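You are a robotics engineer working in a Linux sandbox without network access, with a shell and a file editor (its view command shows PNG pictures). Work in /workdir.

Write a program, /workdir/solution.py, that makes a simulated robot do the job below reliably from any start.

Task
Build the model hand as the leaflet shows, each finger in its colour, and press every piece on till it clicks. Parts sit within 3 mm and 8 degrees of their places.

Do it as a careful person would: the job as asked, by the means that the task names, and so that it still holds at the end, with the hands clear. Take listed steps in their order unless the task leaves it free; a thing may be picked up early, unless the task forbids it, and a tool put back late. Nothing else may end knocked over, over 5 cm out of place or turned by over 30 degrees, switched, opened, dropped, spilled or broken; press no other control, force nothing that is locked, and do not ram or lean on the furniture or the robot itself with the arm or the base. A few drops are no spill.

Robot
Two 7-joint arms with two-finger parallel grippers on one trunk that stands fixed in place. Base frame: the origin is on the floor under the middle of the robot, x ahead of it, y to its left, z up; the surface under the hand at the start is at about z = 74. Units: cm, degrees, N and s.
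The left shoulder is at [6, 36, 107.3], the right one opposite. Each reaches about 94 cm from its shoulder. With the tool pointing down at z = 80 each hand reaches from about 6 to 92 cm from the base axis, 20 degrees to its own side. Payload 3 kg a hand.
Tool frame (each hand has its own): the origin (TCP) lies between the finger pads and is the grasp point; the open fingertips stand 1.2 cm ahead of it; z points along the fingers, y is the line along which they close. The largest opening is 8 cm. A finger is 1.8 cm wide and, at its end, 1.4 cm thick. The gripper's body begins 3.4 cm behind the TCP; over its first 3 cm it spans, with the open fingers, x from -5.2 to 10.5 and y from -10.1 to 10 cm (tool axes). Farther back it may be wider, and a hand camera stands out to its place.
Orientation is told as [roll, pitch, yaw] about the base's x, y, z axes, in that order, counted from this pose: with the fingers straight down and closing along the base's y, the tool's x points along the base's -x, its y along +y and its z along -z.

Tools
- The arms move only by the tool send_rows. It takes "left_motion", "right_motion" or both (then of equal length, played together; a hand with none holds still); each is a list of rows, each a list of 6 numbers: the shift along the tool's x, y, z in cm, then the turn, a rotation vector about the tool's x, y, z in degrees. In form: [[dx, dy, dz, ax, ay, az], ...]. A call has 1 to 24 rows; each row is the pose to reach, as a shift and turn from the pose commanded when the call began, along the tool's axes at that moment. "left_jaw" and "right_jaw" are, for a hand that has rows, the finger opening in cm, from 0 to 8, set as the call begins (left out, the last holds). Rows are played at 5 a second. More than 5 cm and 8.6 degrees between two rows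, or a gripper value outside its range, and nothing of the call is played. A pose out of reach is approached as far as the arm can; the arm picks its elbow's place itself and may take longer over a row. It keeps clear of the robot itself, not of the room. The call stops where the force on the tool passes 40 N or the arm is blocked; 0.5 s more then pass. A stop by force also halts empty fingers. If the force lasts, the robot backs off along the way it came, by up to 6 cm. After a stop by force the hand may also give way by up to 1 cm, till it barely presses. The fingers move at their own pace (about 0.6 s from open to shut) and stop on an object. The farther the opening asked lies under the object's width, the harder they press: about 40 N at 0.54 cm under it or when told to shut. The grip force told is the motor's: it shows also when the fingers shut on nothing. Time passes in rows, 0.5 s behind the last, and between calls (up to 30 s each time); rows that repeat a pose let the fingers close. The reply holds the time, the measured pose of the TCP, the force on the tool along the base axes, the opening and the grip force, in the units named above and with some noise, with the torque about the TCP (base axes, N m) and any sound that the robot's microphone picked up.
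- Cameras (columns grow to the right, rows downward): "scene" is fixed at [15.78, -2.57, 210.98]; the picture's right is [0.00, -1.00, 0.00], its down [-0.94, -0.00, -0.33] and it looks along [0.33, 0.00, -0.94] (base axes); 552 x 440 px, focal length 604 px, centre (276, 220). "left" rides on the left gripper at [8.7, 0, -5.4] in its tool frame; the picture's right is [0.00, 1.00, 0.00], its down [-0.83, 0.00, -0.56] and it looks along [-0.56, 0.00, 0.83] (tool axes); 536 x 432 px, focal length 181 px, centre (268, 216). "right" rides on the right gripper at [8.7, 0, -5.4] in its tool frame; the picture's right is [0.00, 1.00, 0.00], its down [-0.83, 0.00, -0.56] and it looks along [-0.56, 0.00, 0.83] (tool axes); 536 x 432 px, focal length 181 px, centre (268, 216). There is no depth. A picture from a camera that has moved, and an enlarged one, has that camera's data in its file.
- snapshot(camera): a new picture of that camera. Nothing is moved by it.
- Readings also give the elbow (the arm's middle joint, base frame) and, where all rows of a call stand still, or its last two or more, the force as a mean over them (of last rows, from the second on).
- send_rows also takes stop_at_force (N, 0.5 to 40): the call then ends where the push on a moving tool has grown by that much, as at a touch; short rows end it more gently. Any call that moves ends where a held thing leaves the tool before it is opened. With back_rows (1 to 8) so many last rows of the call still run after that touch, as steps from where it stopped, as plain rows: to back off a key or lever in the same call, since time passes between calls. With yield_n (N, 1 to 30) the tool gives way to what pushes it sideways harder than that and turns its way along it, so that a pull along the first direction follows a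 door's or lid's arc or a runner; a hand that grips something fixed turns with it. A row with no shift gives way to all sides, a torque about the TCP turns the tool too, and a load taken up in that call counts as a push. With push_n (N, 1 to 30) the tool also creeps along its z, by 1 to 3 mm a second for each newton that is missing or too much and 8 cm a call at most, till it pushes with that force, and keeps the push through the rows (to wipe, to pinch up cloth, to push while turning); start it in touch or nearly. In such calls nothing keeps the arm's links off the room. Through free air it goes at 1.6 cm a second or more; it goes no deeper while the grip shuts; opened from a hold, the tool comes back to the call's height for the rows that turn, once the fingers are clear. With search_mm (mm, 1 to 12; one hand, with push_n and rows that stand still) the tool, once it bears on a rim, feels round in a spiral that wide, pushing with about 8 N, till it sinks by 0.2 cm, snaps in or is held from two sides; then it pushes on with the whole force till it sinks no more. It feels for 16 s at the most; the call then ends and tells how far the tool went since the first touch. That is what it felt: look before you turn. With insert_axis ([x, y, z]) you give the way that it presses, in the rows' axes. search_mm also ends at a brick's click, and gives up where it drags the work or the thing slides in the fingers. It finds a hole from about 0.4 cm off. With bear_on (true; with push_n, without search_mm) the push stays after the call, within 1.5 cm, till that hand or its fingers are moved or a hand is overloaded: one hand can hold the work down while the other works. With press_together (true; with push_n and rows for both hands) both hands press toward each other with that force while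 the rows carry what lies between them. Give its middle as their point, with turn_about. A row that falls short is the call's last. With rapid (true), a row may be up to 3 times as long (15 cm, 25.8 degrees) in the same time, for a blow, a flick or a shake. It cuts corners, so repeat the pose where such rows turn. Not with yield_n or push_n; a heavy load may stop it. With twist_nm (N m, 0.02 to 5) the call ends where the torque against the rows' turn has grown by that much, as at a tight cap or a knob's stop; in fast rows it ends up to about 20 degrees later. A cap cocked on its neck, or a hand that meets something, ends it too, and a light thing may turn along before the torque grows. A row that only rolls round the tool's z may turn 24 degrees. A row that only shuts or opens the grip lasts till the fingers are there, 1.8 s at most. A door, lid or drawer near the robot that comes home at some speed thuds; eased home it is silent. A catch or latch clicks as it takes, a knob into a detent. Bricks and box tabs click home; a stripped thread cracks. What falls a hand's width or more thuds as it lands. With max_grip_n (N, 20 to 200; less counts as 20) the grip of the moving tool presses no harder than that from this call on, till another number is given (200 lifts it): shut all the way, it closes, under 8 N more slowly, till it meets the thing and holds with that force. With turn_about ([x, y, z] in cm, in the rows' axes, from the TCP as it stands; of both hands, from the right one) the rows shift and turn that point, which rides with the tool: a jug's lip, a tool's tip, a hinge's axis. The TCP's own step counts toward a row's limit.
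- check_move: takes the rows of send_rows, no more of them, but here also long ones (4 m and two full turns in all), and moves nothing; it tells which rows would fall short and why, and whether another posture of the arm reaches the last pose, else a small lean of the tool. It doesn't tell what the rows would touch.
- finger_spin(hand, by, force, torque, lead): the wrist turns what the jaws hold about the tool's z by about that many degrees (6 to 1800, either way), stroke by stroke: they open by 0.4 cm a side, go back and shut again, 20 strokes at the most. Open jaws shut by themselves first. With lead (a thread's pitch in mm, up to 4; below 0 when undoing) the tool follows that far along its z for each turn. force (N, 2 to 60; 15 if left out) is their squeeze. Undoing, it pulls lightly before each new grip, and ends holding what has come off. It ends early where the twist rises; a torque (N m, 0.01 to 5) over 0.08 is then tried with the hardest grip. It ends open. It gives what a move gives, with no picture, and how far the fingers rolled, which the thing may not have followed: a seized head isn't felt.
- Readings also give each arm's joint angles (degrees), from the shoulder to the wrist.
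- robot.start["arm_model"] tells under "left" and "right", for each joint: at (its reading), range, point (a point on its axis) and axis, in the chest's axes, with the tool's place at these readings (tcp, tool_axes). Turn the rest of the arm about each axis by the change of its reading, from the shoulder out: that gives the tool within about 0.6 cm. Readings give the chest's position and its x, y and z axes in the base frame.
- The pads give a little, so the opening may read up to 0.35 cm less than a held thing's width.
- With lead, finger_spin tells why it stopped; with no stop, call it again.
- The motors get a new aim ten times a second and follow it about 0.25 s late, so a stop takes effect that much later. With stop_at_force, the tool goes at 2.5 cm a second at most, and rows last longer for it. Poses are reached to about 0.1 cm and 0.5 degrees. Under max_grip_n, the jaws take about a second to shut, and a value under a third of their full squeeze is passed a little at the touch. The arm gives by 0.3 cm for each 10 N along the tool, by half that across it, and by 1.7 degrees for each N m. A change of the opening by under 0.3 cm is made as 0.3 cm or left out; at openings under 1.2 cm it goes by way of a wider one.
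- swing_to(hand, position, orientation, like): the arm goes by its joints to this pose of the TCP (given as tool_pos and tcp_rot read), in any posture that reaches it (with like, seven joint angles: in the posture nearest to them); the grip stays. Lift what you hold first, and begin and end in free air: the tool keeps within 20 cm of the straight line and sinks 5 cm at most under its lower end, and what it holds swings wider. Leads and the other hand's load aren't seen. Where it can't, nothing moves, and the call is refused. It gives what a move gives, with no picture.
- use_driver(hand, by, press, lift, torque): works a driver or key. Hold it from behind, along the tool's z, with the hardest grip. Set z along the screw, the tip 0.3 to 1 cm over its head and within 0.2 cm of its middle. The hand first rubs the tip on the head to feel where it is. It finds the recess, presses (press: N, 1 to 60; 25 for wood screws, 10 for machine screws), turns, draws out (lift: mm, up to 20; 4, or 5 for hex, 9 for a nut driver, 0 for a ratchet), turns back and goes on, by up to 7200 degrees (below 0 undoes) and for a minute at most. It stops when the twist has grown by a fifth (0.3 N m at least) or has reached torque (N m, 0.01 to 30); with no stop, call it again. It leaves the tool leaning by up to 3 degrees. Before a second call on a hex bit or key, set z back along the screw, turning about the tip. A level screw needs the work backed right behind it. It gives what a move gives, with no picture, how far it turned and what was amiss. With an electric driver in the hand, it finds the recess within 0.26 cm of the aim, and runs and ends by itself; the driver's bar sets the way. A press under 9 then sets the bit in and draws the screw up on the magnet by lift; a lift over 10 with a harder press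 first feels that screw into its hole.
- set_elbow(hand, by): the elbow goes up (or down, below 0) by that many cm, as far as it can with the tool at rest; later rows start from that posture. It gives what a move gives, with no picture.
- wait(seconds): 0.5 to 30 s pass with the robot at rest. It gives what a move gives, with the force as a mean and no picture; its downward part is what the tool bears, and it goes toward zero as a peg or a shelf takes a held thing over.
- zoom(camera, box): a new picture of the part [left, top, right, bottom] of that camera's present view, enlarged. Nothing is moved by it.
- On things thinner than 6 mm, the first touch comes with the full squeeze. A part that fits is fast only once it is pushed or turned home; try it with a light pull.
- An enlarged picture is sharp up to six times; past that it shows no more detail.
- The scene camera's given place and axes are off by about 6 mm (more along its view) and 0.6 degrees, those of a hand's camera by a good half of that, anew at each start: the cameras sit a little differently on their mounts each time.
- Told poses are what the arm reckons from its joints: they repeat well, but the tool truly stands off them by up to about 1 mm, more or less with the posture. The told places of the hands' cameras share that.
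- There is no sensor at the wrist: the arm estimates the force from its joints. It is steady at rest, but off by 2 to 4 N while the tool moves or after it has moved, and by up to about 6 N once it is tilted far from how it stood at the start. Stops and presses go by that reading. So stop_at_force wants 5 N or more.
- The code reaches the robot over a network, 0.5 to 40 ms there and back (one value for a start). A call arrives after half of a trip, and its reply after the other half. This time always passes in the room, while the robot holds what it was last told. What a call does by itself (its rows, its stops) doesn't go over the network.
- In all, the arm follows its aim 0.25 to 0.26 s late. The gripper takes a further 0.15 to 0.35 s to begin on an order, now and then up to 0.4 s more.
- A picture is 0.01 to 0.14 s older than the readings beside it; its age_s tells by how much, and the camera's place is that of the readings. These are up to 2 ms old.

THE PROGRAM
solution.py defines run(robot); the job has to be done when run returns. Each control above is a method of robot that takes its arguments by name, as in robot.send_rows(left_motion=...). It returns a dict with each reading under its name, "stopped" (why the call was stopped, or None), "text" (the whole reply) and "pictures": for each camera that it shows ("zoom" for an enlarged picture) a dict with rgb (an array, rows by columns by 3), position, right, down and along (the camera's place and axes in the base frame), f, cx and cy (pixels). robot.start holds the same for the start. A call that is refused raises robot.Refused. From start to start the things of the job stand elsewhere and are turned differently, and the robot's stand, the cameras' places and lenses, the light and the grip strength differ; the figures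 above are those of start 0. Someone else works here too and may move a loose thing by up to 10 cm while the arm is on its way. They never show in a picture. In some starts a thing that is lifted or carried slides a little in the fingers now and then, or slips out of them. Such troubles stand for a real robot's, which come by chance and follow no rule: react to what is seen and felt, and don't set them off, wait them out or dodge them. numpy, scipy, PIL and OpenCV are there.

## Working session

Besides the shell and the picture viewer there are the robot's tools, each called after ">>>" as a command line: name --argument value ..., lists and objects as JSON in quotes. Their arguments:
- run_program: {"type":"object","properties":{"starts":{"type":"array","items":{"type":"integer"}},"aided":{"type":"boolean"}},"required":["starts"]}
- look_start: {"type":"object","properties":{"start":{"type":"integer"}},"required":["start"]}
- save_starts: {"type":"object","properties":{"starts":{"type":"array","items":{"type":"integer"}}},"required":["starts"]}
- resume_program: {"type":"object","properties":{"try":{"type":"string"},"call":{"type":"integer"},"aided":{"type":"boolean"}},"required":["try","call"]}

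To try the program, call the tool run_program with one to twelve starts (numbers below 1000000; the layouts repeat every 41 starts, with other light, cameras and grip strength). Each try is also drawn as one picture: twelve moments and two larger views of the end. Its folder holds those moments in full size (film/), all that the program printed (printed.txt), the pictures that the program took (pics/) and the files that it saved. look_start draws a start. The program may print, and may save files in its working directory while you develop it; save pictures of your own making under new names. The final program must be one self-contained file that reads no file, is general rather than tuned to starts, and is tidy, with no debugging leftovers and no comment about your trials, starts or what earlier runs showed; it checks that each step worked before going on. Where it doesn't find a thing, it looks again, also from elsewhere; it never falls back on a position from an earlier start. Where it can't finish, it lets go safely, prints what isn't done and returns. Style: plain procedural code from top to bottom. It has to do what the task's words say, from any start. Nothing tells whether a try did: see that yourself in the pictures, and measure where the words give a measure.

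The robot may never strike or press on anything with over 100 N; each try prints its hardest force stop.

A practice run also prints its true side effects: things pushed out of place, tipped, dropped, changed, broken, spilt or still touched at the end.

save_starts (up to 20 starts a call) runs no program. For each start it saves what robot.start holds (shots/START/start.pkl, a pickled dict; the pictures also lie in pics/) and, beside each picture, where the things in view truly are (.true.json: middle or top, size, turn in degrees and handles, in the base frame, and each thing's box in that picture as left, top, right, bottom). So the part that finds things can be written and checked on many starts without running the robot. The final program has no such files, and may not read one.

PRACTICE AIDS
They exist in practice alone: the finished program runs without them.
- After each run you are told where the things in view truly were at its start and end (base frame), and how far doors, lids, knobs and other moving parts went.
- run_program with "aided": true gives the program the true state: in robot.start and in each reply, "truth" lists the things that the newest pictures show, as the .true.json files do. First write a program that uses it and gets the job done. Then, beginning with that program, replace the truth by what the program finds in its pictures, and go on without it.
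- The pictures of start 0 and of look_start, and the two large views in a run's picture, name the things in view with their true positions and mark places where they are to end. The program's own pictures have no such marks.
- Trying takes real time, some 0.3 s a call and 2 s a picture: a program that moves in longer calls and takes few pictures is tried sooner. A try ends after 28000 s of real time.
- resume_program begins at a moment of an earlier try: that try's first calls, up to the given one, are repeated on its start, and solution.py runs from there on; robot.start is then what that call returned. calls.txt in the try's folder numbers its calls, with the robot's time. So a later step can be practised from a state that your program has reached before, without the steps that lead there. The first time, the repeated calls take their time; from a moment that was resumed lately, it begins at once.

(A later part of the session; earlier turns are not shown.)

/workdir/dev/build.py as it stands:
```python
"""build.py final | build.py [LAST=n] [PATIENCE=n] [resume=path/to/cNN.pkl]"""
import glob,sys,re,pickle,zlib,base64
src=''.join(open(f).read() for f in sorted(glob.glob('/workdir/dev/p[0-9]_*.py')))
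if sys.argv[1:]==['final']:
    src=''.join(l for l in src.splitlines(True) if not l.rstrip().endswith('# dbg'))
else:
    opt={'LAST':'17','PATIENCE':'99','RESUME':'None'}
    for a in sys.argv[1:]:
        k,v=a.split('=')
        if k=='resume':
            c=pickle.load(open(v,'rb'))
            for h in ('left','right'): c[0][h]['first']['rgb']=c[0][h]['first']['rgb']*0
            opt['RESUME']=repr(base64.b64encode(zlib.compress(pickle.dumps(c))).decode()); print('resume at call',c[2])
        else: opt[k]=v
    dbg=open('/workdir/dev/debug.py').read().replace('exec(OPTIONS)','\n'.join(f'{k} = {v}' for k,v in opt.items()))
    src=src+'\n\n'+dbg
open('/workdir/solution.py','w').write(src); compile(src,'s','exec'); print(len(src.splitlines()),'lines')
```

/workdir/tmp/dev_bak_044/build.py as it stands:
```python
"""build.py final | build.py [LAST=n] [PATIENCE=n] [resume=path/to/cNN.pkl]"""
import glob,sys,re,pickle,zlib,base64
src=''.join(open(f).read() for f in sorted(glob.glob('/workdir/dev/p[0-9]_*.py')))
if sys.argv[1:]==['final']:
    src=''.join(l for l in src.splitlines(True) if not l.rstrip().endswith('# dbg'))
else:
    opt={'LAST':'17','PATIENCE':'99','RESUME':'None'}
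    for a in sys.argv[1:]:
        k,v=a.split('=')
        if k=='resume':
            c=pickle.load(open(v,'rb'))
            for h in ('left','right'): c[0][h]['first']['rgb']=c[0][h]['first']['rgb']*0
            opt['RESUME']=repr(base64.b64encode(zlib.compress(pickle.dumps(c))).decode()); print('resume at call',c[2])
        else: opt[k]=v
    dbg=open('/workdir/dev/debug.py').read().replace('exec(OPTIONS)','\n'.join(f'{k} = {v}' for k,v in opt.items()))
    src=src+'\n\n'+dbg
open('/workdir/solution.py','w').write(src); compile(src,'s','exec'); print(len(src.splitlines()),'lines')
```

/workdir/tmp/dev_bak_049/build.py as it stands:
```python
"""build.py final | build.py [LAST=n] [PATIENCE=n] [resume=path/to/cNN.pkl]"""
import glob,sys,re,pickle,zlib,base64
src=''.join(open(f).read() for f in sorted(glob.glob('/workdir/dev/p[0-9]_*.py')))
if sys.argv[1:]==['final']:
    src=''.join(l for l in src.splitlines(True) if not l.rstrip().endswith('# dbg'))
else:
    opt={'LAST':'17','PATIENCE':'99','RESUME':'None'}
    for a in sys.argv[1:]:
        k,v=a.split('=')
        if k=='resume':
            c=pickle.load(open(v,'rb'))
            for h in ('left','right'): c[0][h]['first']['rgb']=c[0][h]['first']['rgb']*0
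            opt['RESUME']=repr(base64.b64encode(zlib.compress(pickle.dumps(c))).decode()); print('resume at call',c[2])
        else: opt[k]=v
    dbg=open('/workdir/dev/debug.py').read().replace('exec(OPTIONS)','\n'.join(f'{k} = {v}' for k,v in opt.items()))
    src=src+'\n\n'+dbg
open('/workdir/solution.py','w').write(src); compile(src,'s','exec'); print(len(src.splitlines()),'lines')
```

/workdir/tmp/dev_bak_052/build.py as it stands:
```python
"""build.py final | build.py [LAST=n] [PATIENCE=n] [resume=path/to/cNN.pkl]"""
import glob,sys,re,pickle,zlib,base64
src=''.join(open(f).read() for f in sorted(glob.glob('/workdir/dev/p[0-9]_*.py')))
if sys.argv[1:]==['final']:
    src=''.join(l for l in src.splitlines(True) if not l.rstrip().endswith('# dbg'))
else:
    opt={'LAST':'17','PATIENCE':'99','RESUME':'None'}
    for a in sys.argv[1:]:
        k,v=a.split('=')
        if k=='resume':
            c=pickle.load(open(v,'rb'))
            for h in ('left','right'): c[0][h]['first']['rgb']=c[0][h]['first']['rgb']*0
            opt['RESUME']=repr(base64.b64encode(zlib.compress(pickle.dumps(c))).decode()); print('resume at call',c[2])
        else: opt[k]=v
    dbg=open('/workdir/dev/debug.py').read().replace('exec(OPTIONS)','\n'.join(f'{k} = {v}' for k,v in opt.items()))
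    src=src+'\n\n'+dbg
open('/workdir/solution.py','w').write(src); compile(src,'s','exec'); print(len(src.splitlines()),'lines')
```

```bash
cd /workdir; cp -r dev tmp/dev_bak_059; cp solution.py tmp/solution_059.py; python dev/build.py LAST=2 PATIENCE=2; cat tmp/fake.py | head -70; cat dev/p3*.py | sed -n 1,110p
```

```text
2114 lines
"""Kinematic stand-in: python tmp/fake.py L... ; perception is replaced by the true poses."""
exec(open('/workdir/dev/lib.py').read())
import traceback,copy
VERB=int(os.environ.get('V',0)); SEED=int(os.environ.get('SEED',0)); STOP=int(os.environ.get('STOP',17))
def fmt(a):
    if isinstance(a,(float,np.floating)): return '%.2f'%a
    if isinstance(a,(list,tuple)): return '('+' '.join(map(fmt,a))+')'
    return str(a).replace('\n',' ')
OUT=[]
def log(*a):
    if VERB>1 or VERB and a[0] not in('send','swung','route','lowered','pressed','picked') or VERB and a[0]=='route' and a[5]<1: print('   ',' '.join(map(fmt,a))[:300],flush=True)
    if a[0]=='plan': W.last=a
    if a[0]=='nudge':
        W.last=('',None,0)
        if a[5]>100: W.ev.append('NUDGE%.0f'%a[5])
    if a[0]=='tight': W.ev.append('TIGHT%.1f'%a[2])
    if a[0]=='swing': W.ev.append('sw'+('L' if W.held[a[1]] else '')+('' if a[2]>1.4 else '%.1f'%a[2]))
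    if a[0] in('aside','drag','handover'): W.ev.append(a[0]+('(%s)'%short(a[1]) if a[0]=='aside' else ''))
    if a[0]=='picked' and W.last[2]>330: W.ev.append('cost%.0f'%W.last[2])
    if a[0]=='seat' and 100<a[2]<1e9: W.ev.append('SEAT%.0f'%a[2])
    if a[0]=='site': W.ev.append('site%s'%a[1])
    if a[0]=='TROUBLE': W.ev.append('TROUBLE[%s]'%a[2])
def keep(*a): pass
def show(*a): return ''
def extra(r): return ''
def surveyed(job): pass
def recorder(r): return r
def resumed(job): W.job=job; return job
def steps_left(job,steps): return steps[:STOP]
def checkpoint(job,steps):
    done=(['stand','palm',*PIECES,'last check'])[min(STOP,17)-len(steps)-1]
    if W.ev: OUT.append(short(done)+':'+','.join(W.ev))
    W.ev=[]
def stop_here(job):
    if VERB: print(' < '.join(f'{f.name}:{f.lineno}' for f in traceback.extract_tb(sys.exc_info()[2])[::-1]))
    W.troubles+=1
    if W.troubles==1: pickle.dump({k:v for k,v in job.items() if k!='robot'},open(f'/workdir/tmp/trouble{W.L}.pkl','wb'))
    if W.troubles>3: raise SystemExit
class World:
    class Refused(Exception): pass
    def __init__(s,L):
        sc=pickle.load(open(f'/workdir/scenes/{L}.pkl','rb')); s.L=L; s.edges=sc['edges']; s.things=dict(sc['things']); s.ev=[]; s.troubles=0; s.rows=0; s.worst={}
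        rng=np.random.default_rng(SEED*100+L)
        for n,t in sc['truth'].items():
            if n in PIECES:
                T=true_piece(t); s.things[n]=raised(T,max(0,TABLE-lowest(T,SHAPES[n])))
            if n=='palm' and abs(wrap(heading(s.things[n][:3,0])-t['yaw']))>90: s.things[n]=s.things[n]@shift(-1.7)@turn(z=180)@shift(1.7)
        if SEED:
            for n in s.things:
                if n in PIECES or n=='palm':
                    c=middle(n,s.things[n]); s.things[n]=shift(*c)@shift(*rng.normal(0,0.12,2))@turn(z=rng.normal(0,1.5))@shift(*-c)@s.things[n]
        st=sc['start']; s.arm={h:{'side':SIDE[h],'shoulder':np.add(st['chest position'],(6,36*SIDE[h],0))} for h in SIDE}
        s.q={h:np.array(st[h+'_joint angles']) for h in SIDE}; s.gap={h:8.0 for h in SIDE}; s.held={h:None for h in SIDE}
        s.start=dict(s.reply(),**{'chest position':st['chest position']})
        s.start['pictures']={}
        for h in SIDE:
            C=s.tool(h)@MOUNT; s.start['pictures'][h]={'position':C[:3,3],'right':C[:3,0],'down':C[:3,1],'along':C[:3,2]}
    def tool(s,h): return forward(s.arm[h],s.q[h])[0]
    def reply(s,text='',stopped=None):
        r={'text':text,'stopped':stopped}
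        for h in SIDE:
            T=s.tool(h); r.update({h+'_tool_pos':T[:3,3],h+'_tcp_rot':Rotation.from_matrix((T@DOWN)[:3,:3]).as_euler('xyz',degrees=True),h+'_joint angles':s.q[h],h+'_finger_gap':s.gap[h]})
        return r
    def poses(s,h,rows): T=s.tool(h); return [T@shift(*r[:3])@turn(*r[3:]) for r in rows]
    def check_move(s,**kw): return {'text':'every row is in reach'}
    def hit(s,h,qs,tag,touch=False):
        o=OTHER[h]; held=s.held[h]; gone=[x[0] for x in s.held.values() if x]
        names=[n for n in s.things if n not in gone]
        clouds=[apply(s.things[n],CLOUDS[n]) for n in names]; cloud=np.vstack(clouds)
        fing=solids(finger_shape(s.gap[h])); load=held and solids(placed(held[1],SHAPES[held[0]]))


# ---------------------------------------------------------------- finding things

CELL = 0.25
CORNER = np.array([10.0, -75.0])
GRID = CORNER + CELL * np.dstack(np.mgrid[:420, :600])
ON_TABLE = [1.5, 1.5, 0.01, 0.01, 0.01, 10]
WOODEN = ('long board', 'short board', 'stand', 'rack')


def looks(name):
    """The parts of a thing that show its outline, by their colour."""
    if name in PIECES:
        return {name[0]: SHAPES[name]}
    if name == 'palm':
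        return {'grey': SHAPES[name]}
    return {'wood': SHAPES[name] if name == 'rack' else SHAPES[name][:1]}


def middle(name, T):
    return apply(T, PALM_MIDDLE if name == 'palm' else (0, 0, PIECES[name][1] / 2 if name in PIECES else 2))


def inside_by(view, point):
    """How far a point lies inside the border of a view."""
    pixel, depth = project(view, point)
    return min(*pixel, *(view['light'].shape[::-1] - pixel)) * depth / view['f'] if depth > 3 else -np.inf


def showing(views, point, size):
    """The sharpest views of a thing of this size at this point; two from one place only if the first cuts it off."""
    chosen, whole = [], []
    for view in sorted(views, key=lambda v: np.linalg.norm(point - v['eye']) / v['f']):
        room = inside_by(view, point)
        if room > -size / 4 and all(np.linalg.norm(view['eye'] - eye) > 0.5 for eye in whole):
            chosen.append(view)
            whole += [view['eye']] * int(room > size / 2)
    return chosen[:4]


def colour_map(views, colour, z):
    """From above, at the level z: the middle one of the scores that the views give, 0 where none tells."""
    points = np.dstack([GRID, np.full(GRID.shape[:2], z)])
    maps = []
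    for view in views:
        score, known = (sample(image, project(view, points)[0]) for image in colour_scores(view, colour))
        maps.append(np.where(known > 0.9, score, np.inf))
    maps = np.sort(maps, 0)
    told = np.isfinite(maps).sum(0)
    return np.where(told > 0, np.take_along_axis(maps, np.maximum(told[None] - 1, 0) // 2, 0)[0], 0).astype(np.float32)


def best_rectangle(scores, length, width, angles):
    """The pose on the table of the rectangle that has the best scores inside and the worst round it."""
    small = cv2.resize(np.clip(scores, -1, 1), None, fx=0.5, fy=0.5, interpolation=cv2.INTER_AREA)
    x, y = 2 * CELL * np.mgrid[-50:51, -50:51]
    found = []
    for angle in angles:
        c, s = np.cos(np.radians(angle)), np.sin(np.radians(angle))
        beyond = np.maximum(abs(x * c + y * s) - length / 2, abs(y * c - x * s) - width / 2)
        fits = cv2.filter2D(small, -1, ((beyond < 0) - 0.6 * ((beyond > 0) & (beyond < 1.5))).astype(np.float32))
        i, j = np.unravel_index(np.argmax(fits), fits.shape)
        found.append((fits[i, j], angle, *GRID[2 * i, 2 * j]))
    _, angle, x, y = max(found)
    return shift(x, y, TABLE) @ turn(z=angle)


def footprint(parts, margin=0.0):
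    mask = np.zeros(GRID.shape[:2], np.uint8)
    for part in parts:
        corners = (part[:, 1::-1] - CORNER[::-1]) / CELL * 16
        cv2.fillConvexPoly(mask, cv2.convexHull(corners.astype(np.int32)), 1, shift=4)
    return cv2.distanceTransform(1 - mask, cv2.DIST_L2, 3) <= margin / CELL


def table_edge(view, start, way):
    """How far from start the table goes along this way: to the first step in brightness or colour."""
    steps = np.arange(0, 30, 0.25)
    points = start + steps[:, None, None] * np.array(way) + np.arange(-7, 7, 0.5)[:, None] * np.cross(way, (0, 0, 1))
    pixels = project(view, points)[0]
    strip = np.median(np.dstack([sample(view['light'], pixels), 2 * sample(view['chroma'], pixels)]), 1)
    change = np.linalg.norm(strip[4:] - strip[:-4], axis=1) > 0.25
    return steps[np.argmax(change) + 3] if change.any() else steps[-1]


def open_table(edges, leaflet):
    """The cells of the table, without those behind the leaflet."""
    inside = (GRID[..., 0] > edges['near']) & (GRID[..., 1] < edges['left']) & (GRID[..., 1] > edges['right'])
    return inside & ~footprint(placed(leaflet, [box(0.3, 60, -21.5, 21.5, 0, 0)]))


def best_fit(name, guesses, views, spread, reaches):
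    """Fits a thing roughly from each guess and finely from the best three; gives (quality, pose)."""
    rough = sorted((fit(T, looks(name), views[:2], spread, reaches) for T in guesses), key=lambda found: -found[0])
    return max((fit(T, looks(name), views, spread) for _, T in rough[:3]), key=rating)


def share_out(fits, least):
    """From fits {(spot, name): (quality, pose)}, each name's pose such that all go best with a spot of their own."""
    spots, names = (list(dict.fromkeys(key[k] for key in fits)) for k in (0, 1))
    gains = np.array([[max(0, fits[spot, name][0] - least) for name in names] for spot in spots])
    gains = gains.reshape(len(spots), len(names))
    log('share', [fits[spots[i], names[j]][0] for i, j in zip(*linear_sum_assignment(-gains))])  # dbg
    return {names[j]: fits[spots[i], names[j]][1] for i, j in zip(*linear_sum_assignment(-gains)) if gains[i, j] > 0}


def find_leaflet(views):
    """The leaflet's pose: where its rim is white in these views and the ground just outside is not."""
    inside, outside = (np.array([(-out, y, max(0, -out)) for y in range(-20, 21)]
```

>>> run_program --starts '[794,800]' --aided true

```text
start 794: the program crashed; ended at 69 s after 35 calls; force stops 0; side effects: none; picture: runs/060_start794/film.png
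truly, at the start (base frame, cm): wrist stand middle [52.7, 3.0, 77.8], turned -118.0 degrees; printed palm middle [68.6, -7.7, 75.2], turned -111.0 degrees; red knuckle joint middle [53.5, -12.2, 75.0], turned 73.0 degrees; red finger tip middle [73.5, 23.5, 75.8], turned -134.0 degrees; orange knuckle joint middle [60.5, 23.8, 74.9], turned 115.0 degrees; orange finger joint middle [62.6, -23.2, 74.9], turned 154.0 degrees; orange finger tip middle [74.7, 29.2, 74.8], turned 93.0 degrees; yellow knuckle joint middle [76.7, -46.8, 74.9], turned -16.0 degrees; yellow finger joint middle [67.9, 21.3, 75.8], turned 43.0 degrees; yellow finger tip middle [62.3, -17.5, 74.8], turned -107.0 degrees; green knuckle joint middle [76.1, -2.8, 74.9], turned -4.0 degrees; green finger joint middle [83.0, -9.8, 74.9], turned -144.0 degrees; green finger tip middle [44.8, 17.7, 74.8], turned 122.0 degrees; blue knuckle joint middle [61.4, -10.8, 74.9], turned -16.0 degrees; blue finger joint middle [72.3, -21.0, 74.8], turned -55.0 degrees; blue finger tip middle [52.8, 14.8, 74.7], turned 42.0 degrees
truly, at the end (base frame, cm): wrist stand middle [52.7, 3.0, 77.8], turned -118.0 degrees; printed palm middle [68.6, -7.7, 75.2], turned -111.0 degrees; red knuckle joint middle [53.5, -12.2, 75.0], turned 73.0 degrees; red finger tip middle [73.5, 23.5, 75.8], turned -134.0 degrees; orange knuckle joint middle [60.5, 23.8, 74.9], turned 115.0 degrees; orange finger joint middle [62.6, -23.2, 74.9], turned 154.0 degrees; orange finger tip middle [74.7, 29.2, 74.8], turned 93.0 degrees; yellow knuckle joint middle [76.7, -46.8, 74.9], turned -16.0 degrees; yellow finger joint middle [67.9, 21.3, 75.8], turned 43.0 degrees; yellow finger tip middle [62.3, -17.5, 74.8], turned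 -107.0 degrees; green knuckle joint middle [76.1, -2.8, 74.9], turned -4.0 degrees; green finger joint middle [83.0, -9.8, 74.9], turned -144.0 degrees; green finger tip middle [44.8, 17.7, 74.8], turned 122.0 degrees; blue knuckle joint middle [61.4, -10.8, 74.9], turned -16.0 degrees; blue finger joint middle [72.3, -21.0, 74.8], turned -55.0 degrees; blue finger tip middle [52.8, 14.8, 74.7], turned 42.0 degrees
stand: no way there for the left hand
stand: no way there for the left hand
stopped at trouble

start 800: the program ran to its end; ended at 220 s after 161 calls; force stops 0; side effects: none; picture: runs/060_start800/film.png
truly, at the start (base frame, cm): wrist stand middle [67.5, -2.9, 77.8], turned -93.0 degrees; printed palm middle [88.3, -16.4, 75.6], turned -19.0 degrees; red knuckle joint middle [67.4, 10.4, 75.0], turned -44.0 degrees; red finger tip middle [80.0, 6.9, 74.9], turned -139.0 degrees; orange knuckle joint middle [82.4, 17.1, 74.9], turned -35.0 degrees; orange finger joint middle [54.4, 3.3, 74.9], turned -24.0 degrees; orange finger tip middle [78.3, 34.9, 74.8], turned 77.0 degrees; yellow knuckle joint middle [74.4, -13.7, 75.0], turned 46.0 degrees; yellow finger joint middle [56.7, 7.2, 74.9], turned -28.0 degrees; yellow finger tip middle [76.6, -32.5, 74.8], turned 123.0 degrees; green knuckle joint middle [76.5, -1.5, 74.9], turned 2.0 degrees; green finger joint middle [81.7, -5.2, 74.9], turned 129.0 degrees; green finger tip middle [58.8, 28.7, 74.8], turned -141.0 degrees; blue knuckle joint middle [67.9, -35.6, 74.9], turned -151.0 degrees; blue finger joint middle [57.7, -9.6, 74.8], turned 104.0 degrees; blue finger tip middle [76.4, -8.7, 74.7], turned -55.0 degrees
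truly, at the end (base frame, cm): wrist stand middle [48.1, -10.1, 77.8], turned 0.0 degrees; printed palm middle [46.4, -10.1, 85.0], turned 0.0 degrees; red knuckle joint middle [67.4, 10.4, 75.0], turned -44.0 degrees; red finger tip middle [80.0, 6.9, 74.9], turned -139.0 degrees; orange knuckle joint middle [82.4, 17.1, 74.9], turned -35.0 degrees; orange finger joint middle [54.4, 3.3, 74.9], turned -24.0 degrees; orange finger tip middle [78.3, 34.9, 74.8], turned 77.0 degrees; yellow knuckle joint middle [74.4, -13.7, 75.0], turned 46.0 degrees; yellow finger joint middle [56.7, 7.2, 74.9], turned -28.0 degrees; yellow finger tip middle [76.6, -32.5, 74.8], turned 123.0 degrees; green knuckle joint middle [76.5, -1.5, 74.9], turned 2.0 degrees; green finger joint middle [81.7, -5.2, 74.9], turned 129.0 degrees; green finger tip middle [58.8, 28.7, 74.8], turned -141.0 degrees; blue knuckle joint middle [67.9, -35.6, 74.9], turned -151.0 degrees; blue finger joint middle [50.5, -26.4, 74.9], turned -7.0 degrees; blue finger tip middle [76.4, -8.7, 74.7], turned -55.0 degrees
The model hand is built.
```

```bash
cd /workdir; cut -c1-420 runs/060_start794/log.txt | sed -n 12,60p; echo ------; grep -v " send \| route " runs/060_start800/log.txt | cut -c1-300 | tail -42
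```

```text
17 t20 r26 send right 14 {} [ 51.57 -21.   103.51] off [0.13 0.34] 8.00 [  28  -17  -10  151  -26   25 -141] ()
20 t20 r30 route right roll 0 room 2 z 103 1 ok
22 t22 r31 send right 7 {} [ 72.74 -22.01 102.81] off [0.13 0.22] 8.00 [  22   15  -11  119  -17   14 -153] ()
25 t22 r33 mount ((0.19 0.00 0.35 0.02 0.02 0.09) (0.17 0.03 0.34 0.03 0.02 -0.02) (0.19 0.01 0.36 0.01 0.03 0.07))
25 t22 r38 share (0.63 0.73 0.79 0.68)
25 t22 r38 s (0.11 0.64)
25 t22 r39 palm (0.67)
25 t22 r39 share (0.87 0.96)
25 t22 r40 share (0.85 0.98 0.96)
25 t22 r40 share (0.98 0.95 0.91)
25 t22 r41 share (0.90 0.96 0.84)
25 t22 r42 share (0.86 0.73 0.96)
25 t22 r42 surveyed {near:26.50 left:45.50 right:-67.00} ((leaflet [87.5  1.5 77.8] 0 0) (long board [69.31 15.56 77.8 ] 92 0) (short board [ 62.89 -33.12  77.8 ] 102 0) (stand [52.69  2.95 77.8 ] -118 0 err [-0.01 -0.05  0.  ] -118.00 0) (rack [ 81.42 -29.95  77.8 ] 90 0) (palm [68.65 -7.85 75.2 ] -111 90 err [ 0.05 -0.15 -0.  ] -111.00 90) (rk [ 53.51 -12.35  75.07] 73 90 err [ 0.01 -0.15  0.07] 73.00 89) (rt [73.5
25 t22 r42 site [48.  2.]
25 t22 r50 plan stand 4.39 (left (-118 0) 5.01)
25 t22 r50 route right roll -70 room 2 z 103 1 ok
27 t42 r64 send right 15 {} [ 54.04 -33.93 106.99] off [0.08 0.3 ] 8.00 [  15  -12  -12  132   -3   60 -105] ()
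27 t42 r65 route left roll -8 room -0.30 z 123 1 [ 25  21  11 113  -5  47 -80]
27 t42 r65 route left roll 352 room -0.30 z 123 1 [  2  -5  20 100   2  84 114]
27 t42 r67 detour left -0.30
27 t42 r67 route left roll -8 room -0.30 z 123 1 [ 25  21  11 113  -5  47 -80]
27 t42 r67 route left roll 352 room -0.30 z 123 1 [  2  -5  20 100   2  84 114]
27 t42 r67 no swing or way left
27 t42 r67 route left roll 0 room -0.30 z 124 1 [   9  -11   -6  132   -1   60 -107]
27 t42 r67 route left roll 360 room -0.30 z 124 1 [-13 -15  14 109   3  85 110]
28 t46 r71 send left 2 {} [ 53.89  33.93 108.91] off [0.06 0.  ] 8.00 [   9  -13   -6  130   -2   62 -106] ()
28 t46 r71 route left roll -8 room -0.30 z 123 1 [ 25  21  11 113  -5  47 -80]
28 t46 r71 route left roll 352 room -0.30 z 123 1 [  2  -5  20 100   2  84 114]
28 t46 r73 detour left -0.30
28 t46 r73 route left roll -8 room -0.30 z 123 1 [ 25  21  11 113  -5  47 -80]
28 t46 r73 route left roll 352 room -0.30 z 123 1 [  2  -5  20 100   2  84 114]
28 t46 r73 no swing or way left
28 t46 r73 route left roll 0 room -0.30 z 124 1 [   9  -11   -6  132   -1   60 -107]
28 t46 r74 route left roll 360 room -0.30 z 124 1 [-13 -15  14 109   3  86 110]
29 t50 r76 send left 2 {} [ 53.9   33.93 110.92] off [0.01 0.  ] 8.00 [   9  -14   -6  128   -2   65 -106] ()
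29 t50 r77 route left roll -8 room -0.30 z 123 1 [ 25  21  11 113  -5  47 -80]
29 t50 r77 route left roll 352 room -0.30 z 123 1 [  2  -5  20 100   2  84 114]
29 t50 r79 detour left -0.30
29 t50 r79 route left roll -8 room -0.30 z 123 1 [ 25  21  11 113  -5  47 -80]
29 t50 r79 route left roll 352 room -0.30 z 123 1 [  2  -5  20 100   2  84 114]
29 t50 r79 no swing or way left
29 t50 r79 route left roll 0 room -0.30 z 124 1 [   9  -11   -6  132   -1   60 -107]
29 t50 r80 route left roll 360 room -0.30 z 124 1 [-13 -15  14 109   3  86 110]
30 t54 r83 send left 2 {} [ 53.89  33.95 112.94] off [0.03 0.  ] 8.00 [   9  -14   -6  126   -2   68 -106] ()
30 t54 r83 route left roll -8 room -0.30 z 123 1 [ 25  21  11 113  -5  47 -80]
30 t54 r84 route left roll 352 room -0.30 z 123 1 [  2  -5  20 100   2  84 114]
30 t54 r85 detour left -0.30
30 t54 r85 route left roll -8 room -0.30 z 123 1 [ 25  21  11 113  -5  47 -80]
30 t54 r86 route left roll 352 room -0.30 z 123 1 [  2  -5  20 100   2  84 114]
------
25 t22 r51 plan (blue middle) 13.23 (right (14 -24) 3.10)
32 t48 r74 share (0.97)
32 t48 r74 share ()
32 t48 r74 inspected (blue middle) 1.00 [0.19 3.48] ((bm [57.81 -9.56 74.82] 104 90 err [0.11 0.04 0.02] 104.00 89))
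32 t48 r74 plan (blue middle) 13.23 (right (14 -24) 3.10)
38 t55 r80 picked (blue middle) 0.07 1.56 1.70
39 t56 r82 aside (blue middle) ([ 50.43 -26.54  75.66] (-97 -24))
46 t67 r102 plan stand 3.56 (right (86 0) 5.01)
54 t78 r116 s (0.68 0.14)
54 t78 r116 inspected stand 0.79 [0.12 0.02] ((stand [67.61 -2.77 77.8 ] -93 0 err [ 0.11  0.13 -0.  ] -93.00 0))
54 t78 r116 plan stand 3.59 (right (87 0) 5.01)
60 t85 r123 picked stand 0.07 3.72 3.61
70 t98 r147 STEP 16
70 t98 r147 plan palm inf None
78 t110 r159 inspected palm 0.84 [0.18 0.68] ((palm [ 88.39 -16.31  75.2 ] -19 90 err [ 0.09  0.09 -0.4 ] -19.00 88))
78 t110 r159 plan palm inf None
78 t110 r160 slide 368.10 [0. 3. 0.] 4 23 (72 66 63 144)
78 t110 r160 drag ([ 88.79 -16.91  77.89] [ 88.79 -13.91  77.89] (-167 -30) 4)
110 t138 r206 share (0.78 0.82 0.69 0.69)
110 t138 r206 s (0.53 0.11)
110 t138 r207 palm (0.76)
110 t138 r207 share (0.91 0.93)
110 t138 r208 share (0.96 0.97 0.86)
110 t138 r209 share (0.99 0.89 0.87)
110 t138 r210 share (0.81 0.96 0.87)
110 t138 r210 share (0.98 0.97 0.83)
110 t138 r210 surveyed {near:26.50 left:63.50 right:-57.00} ((leaflet [87.5 14.5 77.8] 0 0) (long board [68.5  23.71 77.8 ] 90 0) (short board [ 66.71 -22.34  77.8 ] 85 0) (rack [ 81.5  -19.52  77.8 ] 92 0) (palm [ 88.47 -13.45  75.2 ] -15 90 err [ 0.17 -0.05 -0.4 ] -15.00 88) (rt [79.99  6.93 74.97
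110 t138 r210 plan palm 326.62 (right (-170 -20) 3.09)
116 t150 r219 inspected palm 0.90 [0.29 2.98] ((palm [ 88.34 -13.36  75.62] -15 88 err [0.04 0.04 0.02] -15.00 88))
116 t150 r219 plan palm 322.22 (right (10 20) 3.09)
123 t162 r227 picked palm 0.05 2.21 2.39
125 t165 r231 handover 40 ([62.51 -5.95 99.  ] ([36.67 20.33  0.  ] -210.73) ([-52.18  48.31   0.  ] -26.11))
134 t184 r249 taken 2.39
138 t190 r255 seat palm 8.06 (-180 20)
142 t197 r268 sight 0.84 [ 0.    0.16 -0.08] [-0.   -0.01 -0.01] ((stand [48.06 -9.85 77.72] 0 0 err [-0.04  0.25 -0.08] 0.00 0))
147 t202 r276 sight 0.83 [0.14 0.   0.09] [ 0.02 -0.   -0.01] ((stand [48.2  -9.85 77.89] 0 0 err [0.1  0.25 0.09] 0.00 0))
147 t202 r276 grip palm 0.75 1 [ 0.55 -0.   -0.3 ] [-0.01  3.53 -0.04] ((palm [ 46.65 -10.03  88.95] 0 4 err [ 0.05  0.17 -0.05] 1.00 4))
151 t203 r279 sight 0.84 [0.02 0.   0.09] [ 0.02 -0.   -0.01] ((stand [48.22 -9.86 77.89] 0 0 err [0.12 0.24 0.09] 0.00 0))
151 t203 r280 grip palm 0.75 1 [ 0.02 -0.   -0.01] [-0.    0.04 -0.04] ((palm [46.46 -9.85 88.98] 0 0 err [ 0.06  0.15 -0.02] 0.00 0))
153 t208 r285 lowered 0 0 [-0.05 -0.04  0.1 ]
154 t210 r288 pressed palm (180 24) [-0.1  -0.05 -0.05] True
156 t213 r291 STEP 15
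```

```bash
cd /workdir; for s in 800 806; do echo == $s; sed -n 68,135p runs/059_start$s/calls.txt | awk '{printf "%s:%s:%s ", $1,$2,substr($4,1,5)}'; echo; ls runs/059_start$s/pics/*.png | xargs -n1 basename | sed -n 16,60p | tr '\n' ' '; echo; done
python - <<'E'
import pickle,glob
for L in range(41):
    sc=pickle.load(open(f'/workdir/scenes/{L}.pkl','rb')); st=sc['start']
    print(L,sc['edges'],'palm',sc['truth']['palm']['centre'],sc['truth']['palm']['tilt'],'leaf',sc['things']['leaflet'][:2,3].round(1),'chest',[round(x,1) for x in st['chest position']])
E
```

```text
== 800
68:108.0:send_ 69:110.7:send_ 70:111.8:send_ 71:112.9:send_ 72:123.1:check 73:124.0:send_ 74:126.7:send_ 75:127.8:send_ 76:127.8:zoom 77:127.8:check 78:129.0:send_ 79:129.0:zoom 80:131.3:send_ 81:131.3:check 82:132.7:send_ 83:133.7:send_ 84:135.4:send_ 85:136.9:send_ 86:138.0:send_ 87:138.1:check 88:139.1:send_ 89:143.0:send_ 90:143.0:check 91:146.1:send_ 92:146.1:snaps 93:146.1:zoom 94:146.2:zoom 95:146.2:check 96:147.9:send_ 97:147.9:snaps 98:147.9:zoom 99:147.9:zoom 100:148.1:check 101:151.6:send_ 102:151.6:check 103:154.7:send_ 104:156.0:send_ 105:156.0:snaps 106:156.1:zoom 107:156.1:zoom 108:156.1:check 109:157.8:send_ 110:157.8:snaps 111:157.8:zoom 112:157.8:zoom 113:170.3:check 114:172.0:send_ 115:172.0:zoom 116:172.1:check 117:173.3:send_ 118:173.4:zoom 119:174.8:check 120:178.8:send_ 121:178.8:check 122:182.0:send_ 123:182.0:snaps 124:182.0:zoom 125:182.0:zoom 126:182.0:check 127:184.3:send_ 128:184.3:snaps 129:184.3:zoom 130:184.3:zoom 131:184.4:check 132:187.9:send_ 133:188.0:check 134:191.1:send_ 135:191.1:snaps 
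034_zoom.png 037_zoom.png 063_zoom.png 066_zoom.png 091_zoom.png 094_zoom.png 109_left.png 110_zoom.png 111_zoom.png 115_left.png 116_zoom.png 117_zoom.png 124_right.png 125_zoom.png 126_zoom.png 129_right.png 130_zoom.png 131_zoom.png 135_zoom.png 138_zoom.png 144_left.png 145_zoom.png 146_zoom.png 149_left.png 150_zoom.png 151_zoom.png 156_right.png 157_zoom.png 158_zoom.png 162_right.png 163_zoom.png 164_zoom.png 168_zoom.png 171_zoom.png 177_left.png 178_zoom.png 179_zoom.png 182_left.png 183_zoom.png 184_zoom.png 189_right.png 190_zoom.png 191_zoom.png 194_right.png 195_zoom.png 
== 806
68:101.7:zoom 69:102.0:check 70:103.7:send_ 71:103.7:snaps 72:103.7:zoom 73:103.8:zoom 74:103.9:check 75:107.4:send_ 76:107.4:check 77:110.5:send_ 78:112.3:send_ 79:112.3:snaps 80:112.3:zoom 81:112.3:zoom 82:112.4:check 83:114.1:send_ 84:114.1:snaps 85:114.1:zoom 86:114.1:zoom 87:125.3:check 88:127.0:send_ 89:127.0:zoom 90:127.1:check 91:128.2:send_ 92:128.2:zoom 93:129.6:check 94:133.4:send_ 95:133.4:check 96:136.5:send_ 97:136.5:snaps 98:136.6:zoom 99:136.6:zoom 100:136.7:check 101:138.8:send_ 102:138.8:snaps 103:138.8:zoom 104:138.8:zoom 105:138.9:check 106:142.4:send_ 107:142.5:check 108:145.6:send_ 109:145.6:snaps 110:145.7:zoom 111:145.7:zoom 112:145.7:check 113:147.9:send_ 114:147.9:snaps 115:147.9:zoom 116:147.9:zoom 117:163.5:check 118:165.4:send_ 119:165.4:zoom 120:165.5:check 121:166.8:send_ 122:166.8:zoom 123:168.3:check 124:172.0:send_ 125:172.0:check 126:175.4:send_ 127:175.4:snaps 128:175.4:zoom 129:175.4:zoom 130:175.5:check 131:177.4:send_ 132:177.4:snaps 133:177.4:zoom 134:177.4:zoom 135:177.6:check 
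032_zoom.png 036_zoom.png 060_zoom.png 063_zoom.png 079_left.png 080_zoom.png 081_zoom.png 085_left.png 086_zoom.png 087_zoom.png 094_right.png 095_zoom.png 096_zoom.png 099_right.png 1000_zoom.png 1003_zoom.png 100_zoom.png 1019_left.png 101_zoom.png 1020_zoom.png 1021_zoom.png 1024_left.png 1025_zoom.png 1026_zoom.png 1032_right.png 1033_zoom.png 1034_zoom.png 1037_right.png 1038_zoom.png 1039_zoom.png 1044_left.png 1045_zoom.png 1046_zoom.png 1049_left.png 1050_zoom.png 1051_zoom.png 1056_right.png 1057_zoom.png 1058_zoom.png 105_zoom.png 1061_right.png 1062_zoom.png 1063_zoom.png 1069_left.png 1070_zoom.png 
0 {'near': np.float64(21.5), 'left': np.float64(57.75), 'right': np.float64(-61.75)} palm [88.6, -25.2, 75.2] 90 leaf [81.5  6. ] chest [0.0, 0.0, 107.3]
1 {'near': np.float64(26.75), 'left': np.float64(63.25), 'right': np.float64(-57.0)} palm [81.5, -32.0, 75.2] 90 leaf [87. 10.] chest [0.0, -0.0, 107.3]
2 {'near': 26.5, 'left': 53.5, 'right': -66.5} palm [72.2, -41.7, 75.2] 90 leaf [86.5  2. ] chest [-0.0, -0.0, 107.3]
3 {'near': np.float64(26.5), 'left': np.float64(58.5), 'right': np.float64(-61.75)} palm [75.1, -19.7, 75.8] 84 leaf [86.  5.] chest [0.0, -0.0, 107.3]
4 {'near': 26.5, 'left': 53.5, 'right': -66.75} palm [80.1, -13.5, 75.2] 90 leaf [86.5  1.5] chest [0.0, 0.0, 107.3]
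5 {'near': np.float64(27.0), 'left': np.float64(53.0), 'right': np.float64(-67.0)} palm [83.6, -43.2, 75.2] 90 leaf [87.  1.] chest [-0.0, 0.0, 107.3]
6 {'near': np.float64(26.5), 'left': np.float64(58.25), 'right': np.float64(-61.5)} palm [46.8, -24.9, 75.2] 90 leaf [86.5  6.5] chest [0.0, -0.0, 107.3]
7 {'near': np.float64(21.5), 'left': np.float64(58.0), 'right': np.float64(-61.75)} palm [81.1, -38.5, 75.5] 87 leaf [81.5  9. ] chest [0.0, -0.0, 107.3]
8 {'near': np.float64(21.5), 'left': np.float64(57.75), 'right': np.float64(-61.5)} palm [73.1, -26.7, 79.3] 0 leaf [81.5  6.5] chest [0.0, 0.0, 107.3]
9 {'near': np.float64(26.75), 'left': np.float64(53.25), 'right': np.float64(-67.5)} palm [81.0, -42.9, 75.2] 90 leaf [86.5  1.5] chest [-0.0, -0.0, 107.3]
10 {'near': np.float64(26.75), 'left': np.float64(64.0), 'right': np.float64(-57.0)} palm [79.5, 0.0, 75.2] 90 leaf [87.  12.5] chest [0.0, 0.0, 107.3]
11 {'near': np.float64(21.75), 'left': np.float64(58.25), 'right': np.float64(-62.0)} palm [90.3, -27.7, 75.2] 90 leaf [82.   6.5] chest [0.0, 0.0, 107.3]
12 {'near': np.float64(26.25), 'left': np.float64(58.25), 'right': np.float64(-61.5)} palm [92.9, -25.9, 75.5] 86 leaf [86.5  8.5] chest [0.0, -0.0, 107.3]
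13 {'near': np.float64(26.5), 'left': np.float64(63.25), 'right': np.float64(-57.0)} palm [92.7, -26.2, 78.7] 0 leaf [87.5 11.5] chest [-0.0, 0.0, 107.3]
14 {'near': np.float64(31.75), 'left': np.float64(53.25), 'right': np.float64(-66.25)} palm [53.6, -34.4, 75.2] 90 leaf [89.5  3.5] chest [-0.0, -0.0, 107.3]
15 {'near': np.float64(26.75), 'left': np.float64(53.25), 'right': np.float64(-67.5)} palm [68.6, -7.7, 75.2] 90 leaf [87.5  1.5] chest [-0.0, 0.0, 107.3]
16 {'near': np.float64(22.25), 'left': np.float64(53.5), 'right': np.float64(-67.0)} palm [76.9, -14.5, 75.2] 90 leaf [82.5  1.5] chest [-0.0, -0.0, 107.3]
17 {'near': 21, 'left': np.float64(58.0), 'right': np.float64(-62.0)} palm [71.1, -7.2, 75.2] 90 leaf [81.  7.] chest [-0.0, -0.0, 107.3]
18 {'near': np.float64(26.75), 'left': np.float64(53.5), 'right': np.float64(-67.0)} palm [81.5, -28.3, 79.3] 0 leaf [86.5  2. ] chest [0.0, 0.0, 107.3]
19 {'near': np.float64(26.5), 'left': np.float64(53.25), 'right': np.float64(-66.75)} palm [81.4, -6.9, 75.2] 90 leaf [87.5  2.5] chest [0.0, -0.0, 107.3]
20 {'near': np.float64(21.25), 'left': np.float64(58.0), 'right': np.float64(-62.25)} palm [63.8, -16.3, 75.3] 89 leaf [82.5  2.5] chest [0.0, -0.0, 107.3]
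21 {'near': np.float64(26.5), 'left': np.float64(63.0), 'right': np.float64(-57.0)} palm [88.3, -16.4, 75.6] 88 leaf [87.5 13. ] chest [0.0, 0.0, 107.3]
22 {'near': np.float64(26.75), 'left': np.float64(53.25), 'right': np.float64(-67.0)} palm [84.9, -22.8, 78.7] 0 leaf [86.5  2. ] chest [-0.0, -0.0, 107.3]
23 {'near': np.float64(21.25), 'left': np.float64(58.5), 'right': np.float64(-62.5)} palm [72.6, -14.3, 75.2] 90 leaf [82.   4.5] chest [0.0, -0.0, 107.3]
24 {'near': np.float64(21.5), 'left': np.float64(68.25), 'right': np.float64(-52.0)} palm [65.8, -5.9, 75.7] 90 leaf [82. 11.] chest [-0.0, -0.0, 107.3]
25 {'near': 21, 'left': np.float64(53.25), 'right': np.float64(-66.75)} palm [69.0, -15.4, 75.2] 90 leaf [81.5  2. ] chest [-0.0, 0.0, 107.3]
26 {'near': np.float64(21.5), 'left': np.float64(63.0), 'right': np.float64(-56.75)} palm [78.5, -33.2, 75.2] 90 leaf [82.5 10. ] chest [-0.0, 0.0, 107.3]
27 {'near': np.float64(26.75), 'left': np.float64(53.5), 'right': np.float64(-67.25)} palm [89.8, -27.9, 75.5] 94 leaf [86.5  2. ] chest [0.0, 0.0, 107.3]
28 {'near': np.float64(26.5), 'left': np.float64(53.5), 'right': np.float64(-67.25)} palm [88.9, -30.8, 75.5] 94 leaf [85.   2.5] chest [0.0, -0.0, 107.3]
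29 {'near': np.float64(26.5), 'left': np.float64(53.5), 'right': np.float64(-66.75)} palm [81.6, -14.3, 75.2] 90 leaf [87.  2.] chest [-0.0, 0.0, 107.3]
30 {'near': np.float64(21.75), 'left': np.float64(58.75), 'right': np.float64(-61.75)} palm [76.3, -15.2, 78.8] 13 leaf [82.5  8.5] chest [-0.0, -0.0, 107.3]
31 {'near': np.float64(21.5), 'left': np.float64(63.0), 'right': np.float64(-57.0)} palm [87.8, -21.2, 75.6] 93 leaf [81.5  9.5] chest [0.0, 0.0, 107.3]
32 {'near': np.float64(26.75), 'left': np.float64(58.25), 'right': np.float64(-62.25)} palm [83.3, -36.0, 75.2] 90 leaf [86. 11.] chest [-0.0, -0.0, 107.3]
33 {'near': np.float64(26.75), 'left': np.float64(63.0), 'right': np.float64(-57.0)} palm [79.6, -34.9, 75.2] 90 leaf [87. 11.] chest [0.0, 0.0, 107.3]
34 {'near': np.float64(26.25), 'left': np.float64(53.25), 'right': np.float64(-67.25)} palm [62.1, -10.4, 75.2] 90 leaf [86.5  2. ] chest [0.0, -0.0, 107.3]
35 {'near': np.float64(27.0), 'left': np.float64(68.5), 'right': np.float64(-51.75)} palm [81.6, -31.8, 75.2] 90 leaf [85.5 13. ] chest [-0.0, -0.0, 107.3]
36 {'near': 21.5, 'left': 53.25, 'right': -67.5} palm [92.3, -21.3, 78.7] 0 leaf [71.5 12. ] chest [-0.0, -0.0, 107.3]
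37 {'near': 21, 'left': np.float64(58.25), 'right': np.float64(-62.0)} palm [87.8, -24.6, 78.7] 0 leaf [82.5  5.5] chest [-0.0, -0.0, 107.3]
38 {'near': np.float64(21.75), 'left': np.float64(53.25), 'right': np.float64(-67.0)} palm [65.7, -19.8, 75.2] 90 leaf [81.   1.5] chest [0.0, 0.0, 107.3]
39 {'near': np.float64(21.25), 'left': np.float64(53.25), 'right': np.float64(-67.0)} palm [86.1, -29.7, 75.2] 90 leaf [82.  3.] chest [0.0, 0.0, 107.3]
40 {'near': np.float64(26.25), 'left': np.float64(53.0), 'right': np.float64(-66.75)} palm [62.6, -51.2, 75.2] 90 leaf [86.  3.] chest [0.0, -0.0, 107.3]
```

View /workdir/runs/059_start794/pics/007_left.png

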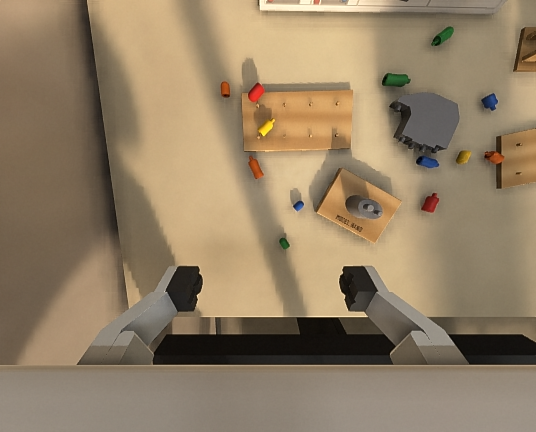

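```bash
cd /workdir; python - <<'E'
import cv2,numpy as np
def m(s,names):
    ims=[]
    for n in names:
        im=cv2.resize(cv2.imread(f'runs/059_start{s}/pics/{n}.png'),(320,258)); cv2.putText(im,f'{s} {n}',(4,16),0,0.55,(0,255,255),2); ims.append(im)
    return np.hstack(ims)
import glob,os
print(sorted(os.path.basename(p) for p in glob.glob('runs/059_start800/pics/0[0-3]*.png')))
a=m(800,['091_zoom','094_zoom','129_right','138_zoom'])
b=m(806,['060_zoom','063_zoom','099_right','105_zoom'])
cv2.imwrite('tmp/a.png',np.vstack([a,b]))
E
sed -n 50,67p runs/059_start806/calls.txt | awk '{printf "%s:%s:%s ", $1,$2,substr($4,1,5)}'
```

```text
['000_left.png', '000_right.png', '000_scene.png', '007_left.png', '008_zoom.png', '009_zoom.png', '012_left.png', '013_zoom.png', '014_zoom.png', '020_right.png', '021_zoom.png', '022_zoom.png', '026_right.png', '027_zoom.png', '028_zoom.png', '034_zoom.png', '037_zoom.png']
50:81.8:zoom 51:81.9:check 52:83.0:send_ 53:83.0:zoom 54:86.1:send_ 55:86.1:check 56:87.2:send_ 57:88.2:send_ 58:90.0:send_ 59:92.2:send_ 60:93.3:send_ 61:93.4:check 62:94.3:send_ 63:98.1:send_ 64:98.5:check 65:101.7:send_ 66:101.7:snaps 67:101.7:zoom 
```

View /workdir/tmp/a.png

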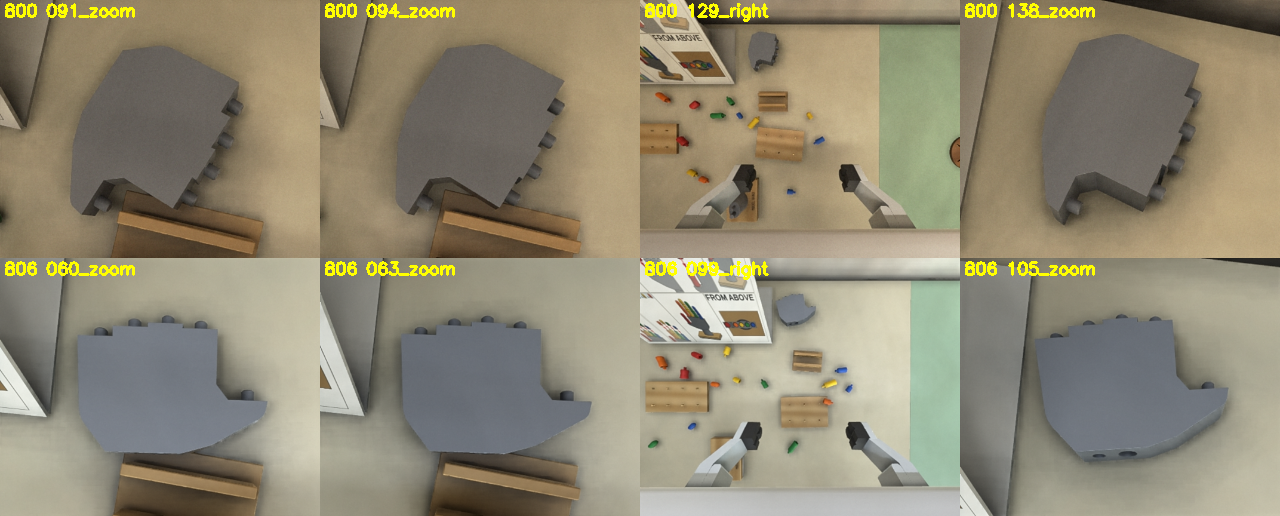

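```bash
cd /workdir; cat > solution.py <<'E'
def run(robot):
    print(robot.start['text'][:900])
E
```

```text
(no output)
```

>>> resume_program --try "059_start800" --call 83 --aided true

```text
start 800: the program ran to its end; ended at 134 s after 0 calls; force stops 0; side effects: none; picture: runs/061_start800/film.png
truly, at the start (base frame, cm): wrist stand middle [67.5, -2.9, 77.8], turned -93.0 degrees; printed palm middle [88.3, -16.4, 75.6], turned -19.0 degrees; red knuckle joint middle [67.4, 10.4, 75.0], turned -44.0 degrees; red finger tip middle [80.0, 6.9, 74.9], turned -139.0 degrees; orange knuckle joint middle [82.4, 17.1, 74.9], turned -35.0 degrees; orange finger joint middle [54.4, 3.3, 74.9], turned -24.0 degrees; orange finger tip middle [78.3, 34.9, 74.8], turned 77.0 degrees; yellow knuckle joint middle [74.4, -13.7, 75.0], turned 46.0 degrees; yellow finger joint middle [56.7, 7.2, 74.9], turned -28.0 degrees; yellow finger tip middle [76.6, -32.5, 74.8], turned 123.0 degrees; green knuckle joint middle [76.5, -1.5, 74.9], turned 2.0 degrees; green finger joint middle [81.7, -5.2, 74.9], turned 129.0 degrees; green finger tip middle [58.8, 28.7, 74.8], turned -141.0 degrees; blue knuckle joint middle [67.9, -35.6, 74.9], turned -151.0 degrees; blue finger joint middle [57.7, -9.6, 74.8], turned 104.0 degrees; blue finger tip middle [76.4, -8.7, 74.7], turned -55.0 degrees
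truly, at the end (base frame, cm): wrist stand middle [48.2, -10.1, 77.8], turned 0.0 degrees; printed palm middle [97.6, -16.9, 75.2], turned -15.0 degrees; red knuckle joint middle [67.4, 10.4, 75.0], turned -44.0 degrees; red finger tip middle [80.0, 6.9, 74.9], turned -139.0 degrees; orange knuckle joint middle [82.4, 17.1, 74.9], turned -35.0 degrees; orange finger joint middle [54.4, 3.3, 74.9], turned -24.0 degrees; orange finger tip middle [78.3, 34.9, 74.8], turned 77.0 degrees; yellow knuckle joint middle [74.4, -13.7, 75.0], turned 46.0 degrees; yellow finger joint middle [56.7, 7.2, 74.9], turned -28.0 degrees; yellow finger tip middle [76.6, -32.5, 74.8], turned 123.0 degrees; green knuckle joint middle [76.5, -1.5, 74.9], turned 2.0 degrees; green finger joint middle [81.7, -5.2, 74.9], turned 129.0 degrees; green finger tip middle [58.8, 28.7, 74.8], turned -141.0 degrees; blue finger joint middle [50.4, -26.4, 74.9], turned -7.0 degrees; blue finger tip middle [76.4, -8.7, 74.7], turned -55.0 degrees; palm rest middle [81.5, -20.0, 75.4], turned -90.0 degrees
time: 133.7
left_tool_pos: [54.04, 33.78, 107.04]
left_tcp_rot: [0.0, 0.0, -109.6]
left_wrist_force: [-0.6, -0.2, -1.0]
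left_ft_torque: [-0.03, 0.01, -0.09]
left_finger_gap: 8.01
left_gripper_force: 0.0
left_joint angles: [9.0, -11.3, -6.1, 131.4, -1.4, 59.8, -105.8]
left_elbow: [7.99, 36.61, 139.91]
right_tool_pos: [88.73, -16.89, 79.8]
right_tcp_rot: [-0.1, 29.9, -167.2]
right_wrist_force: [0.7, -0.8, 0.7]
right_ft_torque: [-0.14, -0.06, 0.18]
right_finger_gap: 0.0
right_gripper_force: 29.8
right_joint angles: [11.8, 67.3, 1.7, 63.0, -3.4, 19.8, -177.9]
right_elbow: [37.6, -29.2, 111.9]
right joints allow a turn about the tool's z of: [320.0, -50.0]
chest position: [0.0, -0.01, 107.29]
chest axes: [[1.0, 0.0, -0.0001], [0.0, 1.0, 0.0], [0.0001, 0.0, 1.0]]
```

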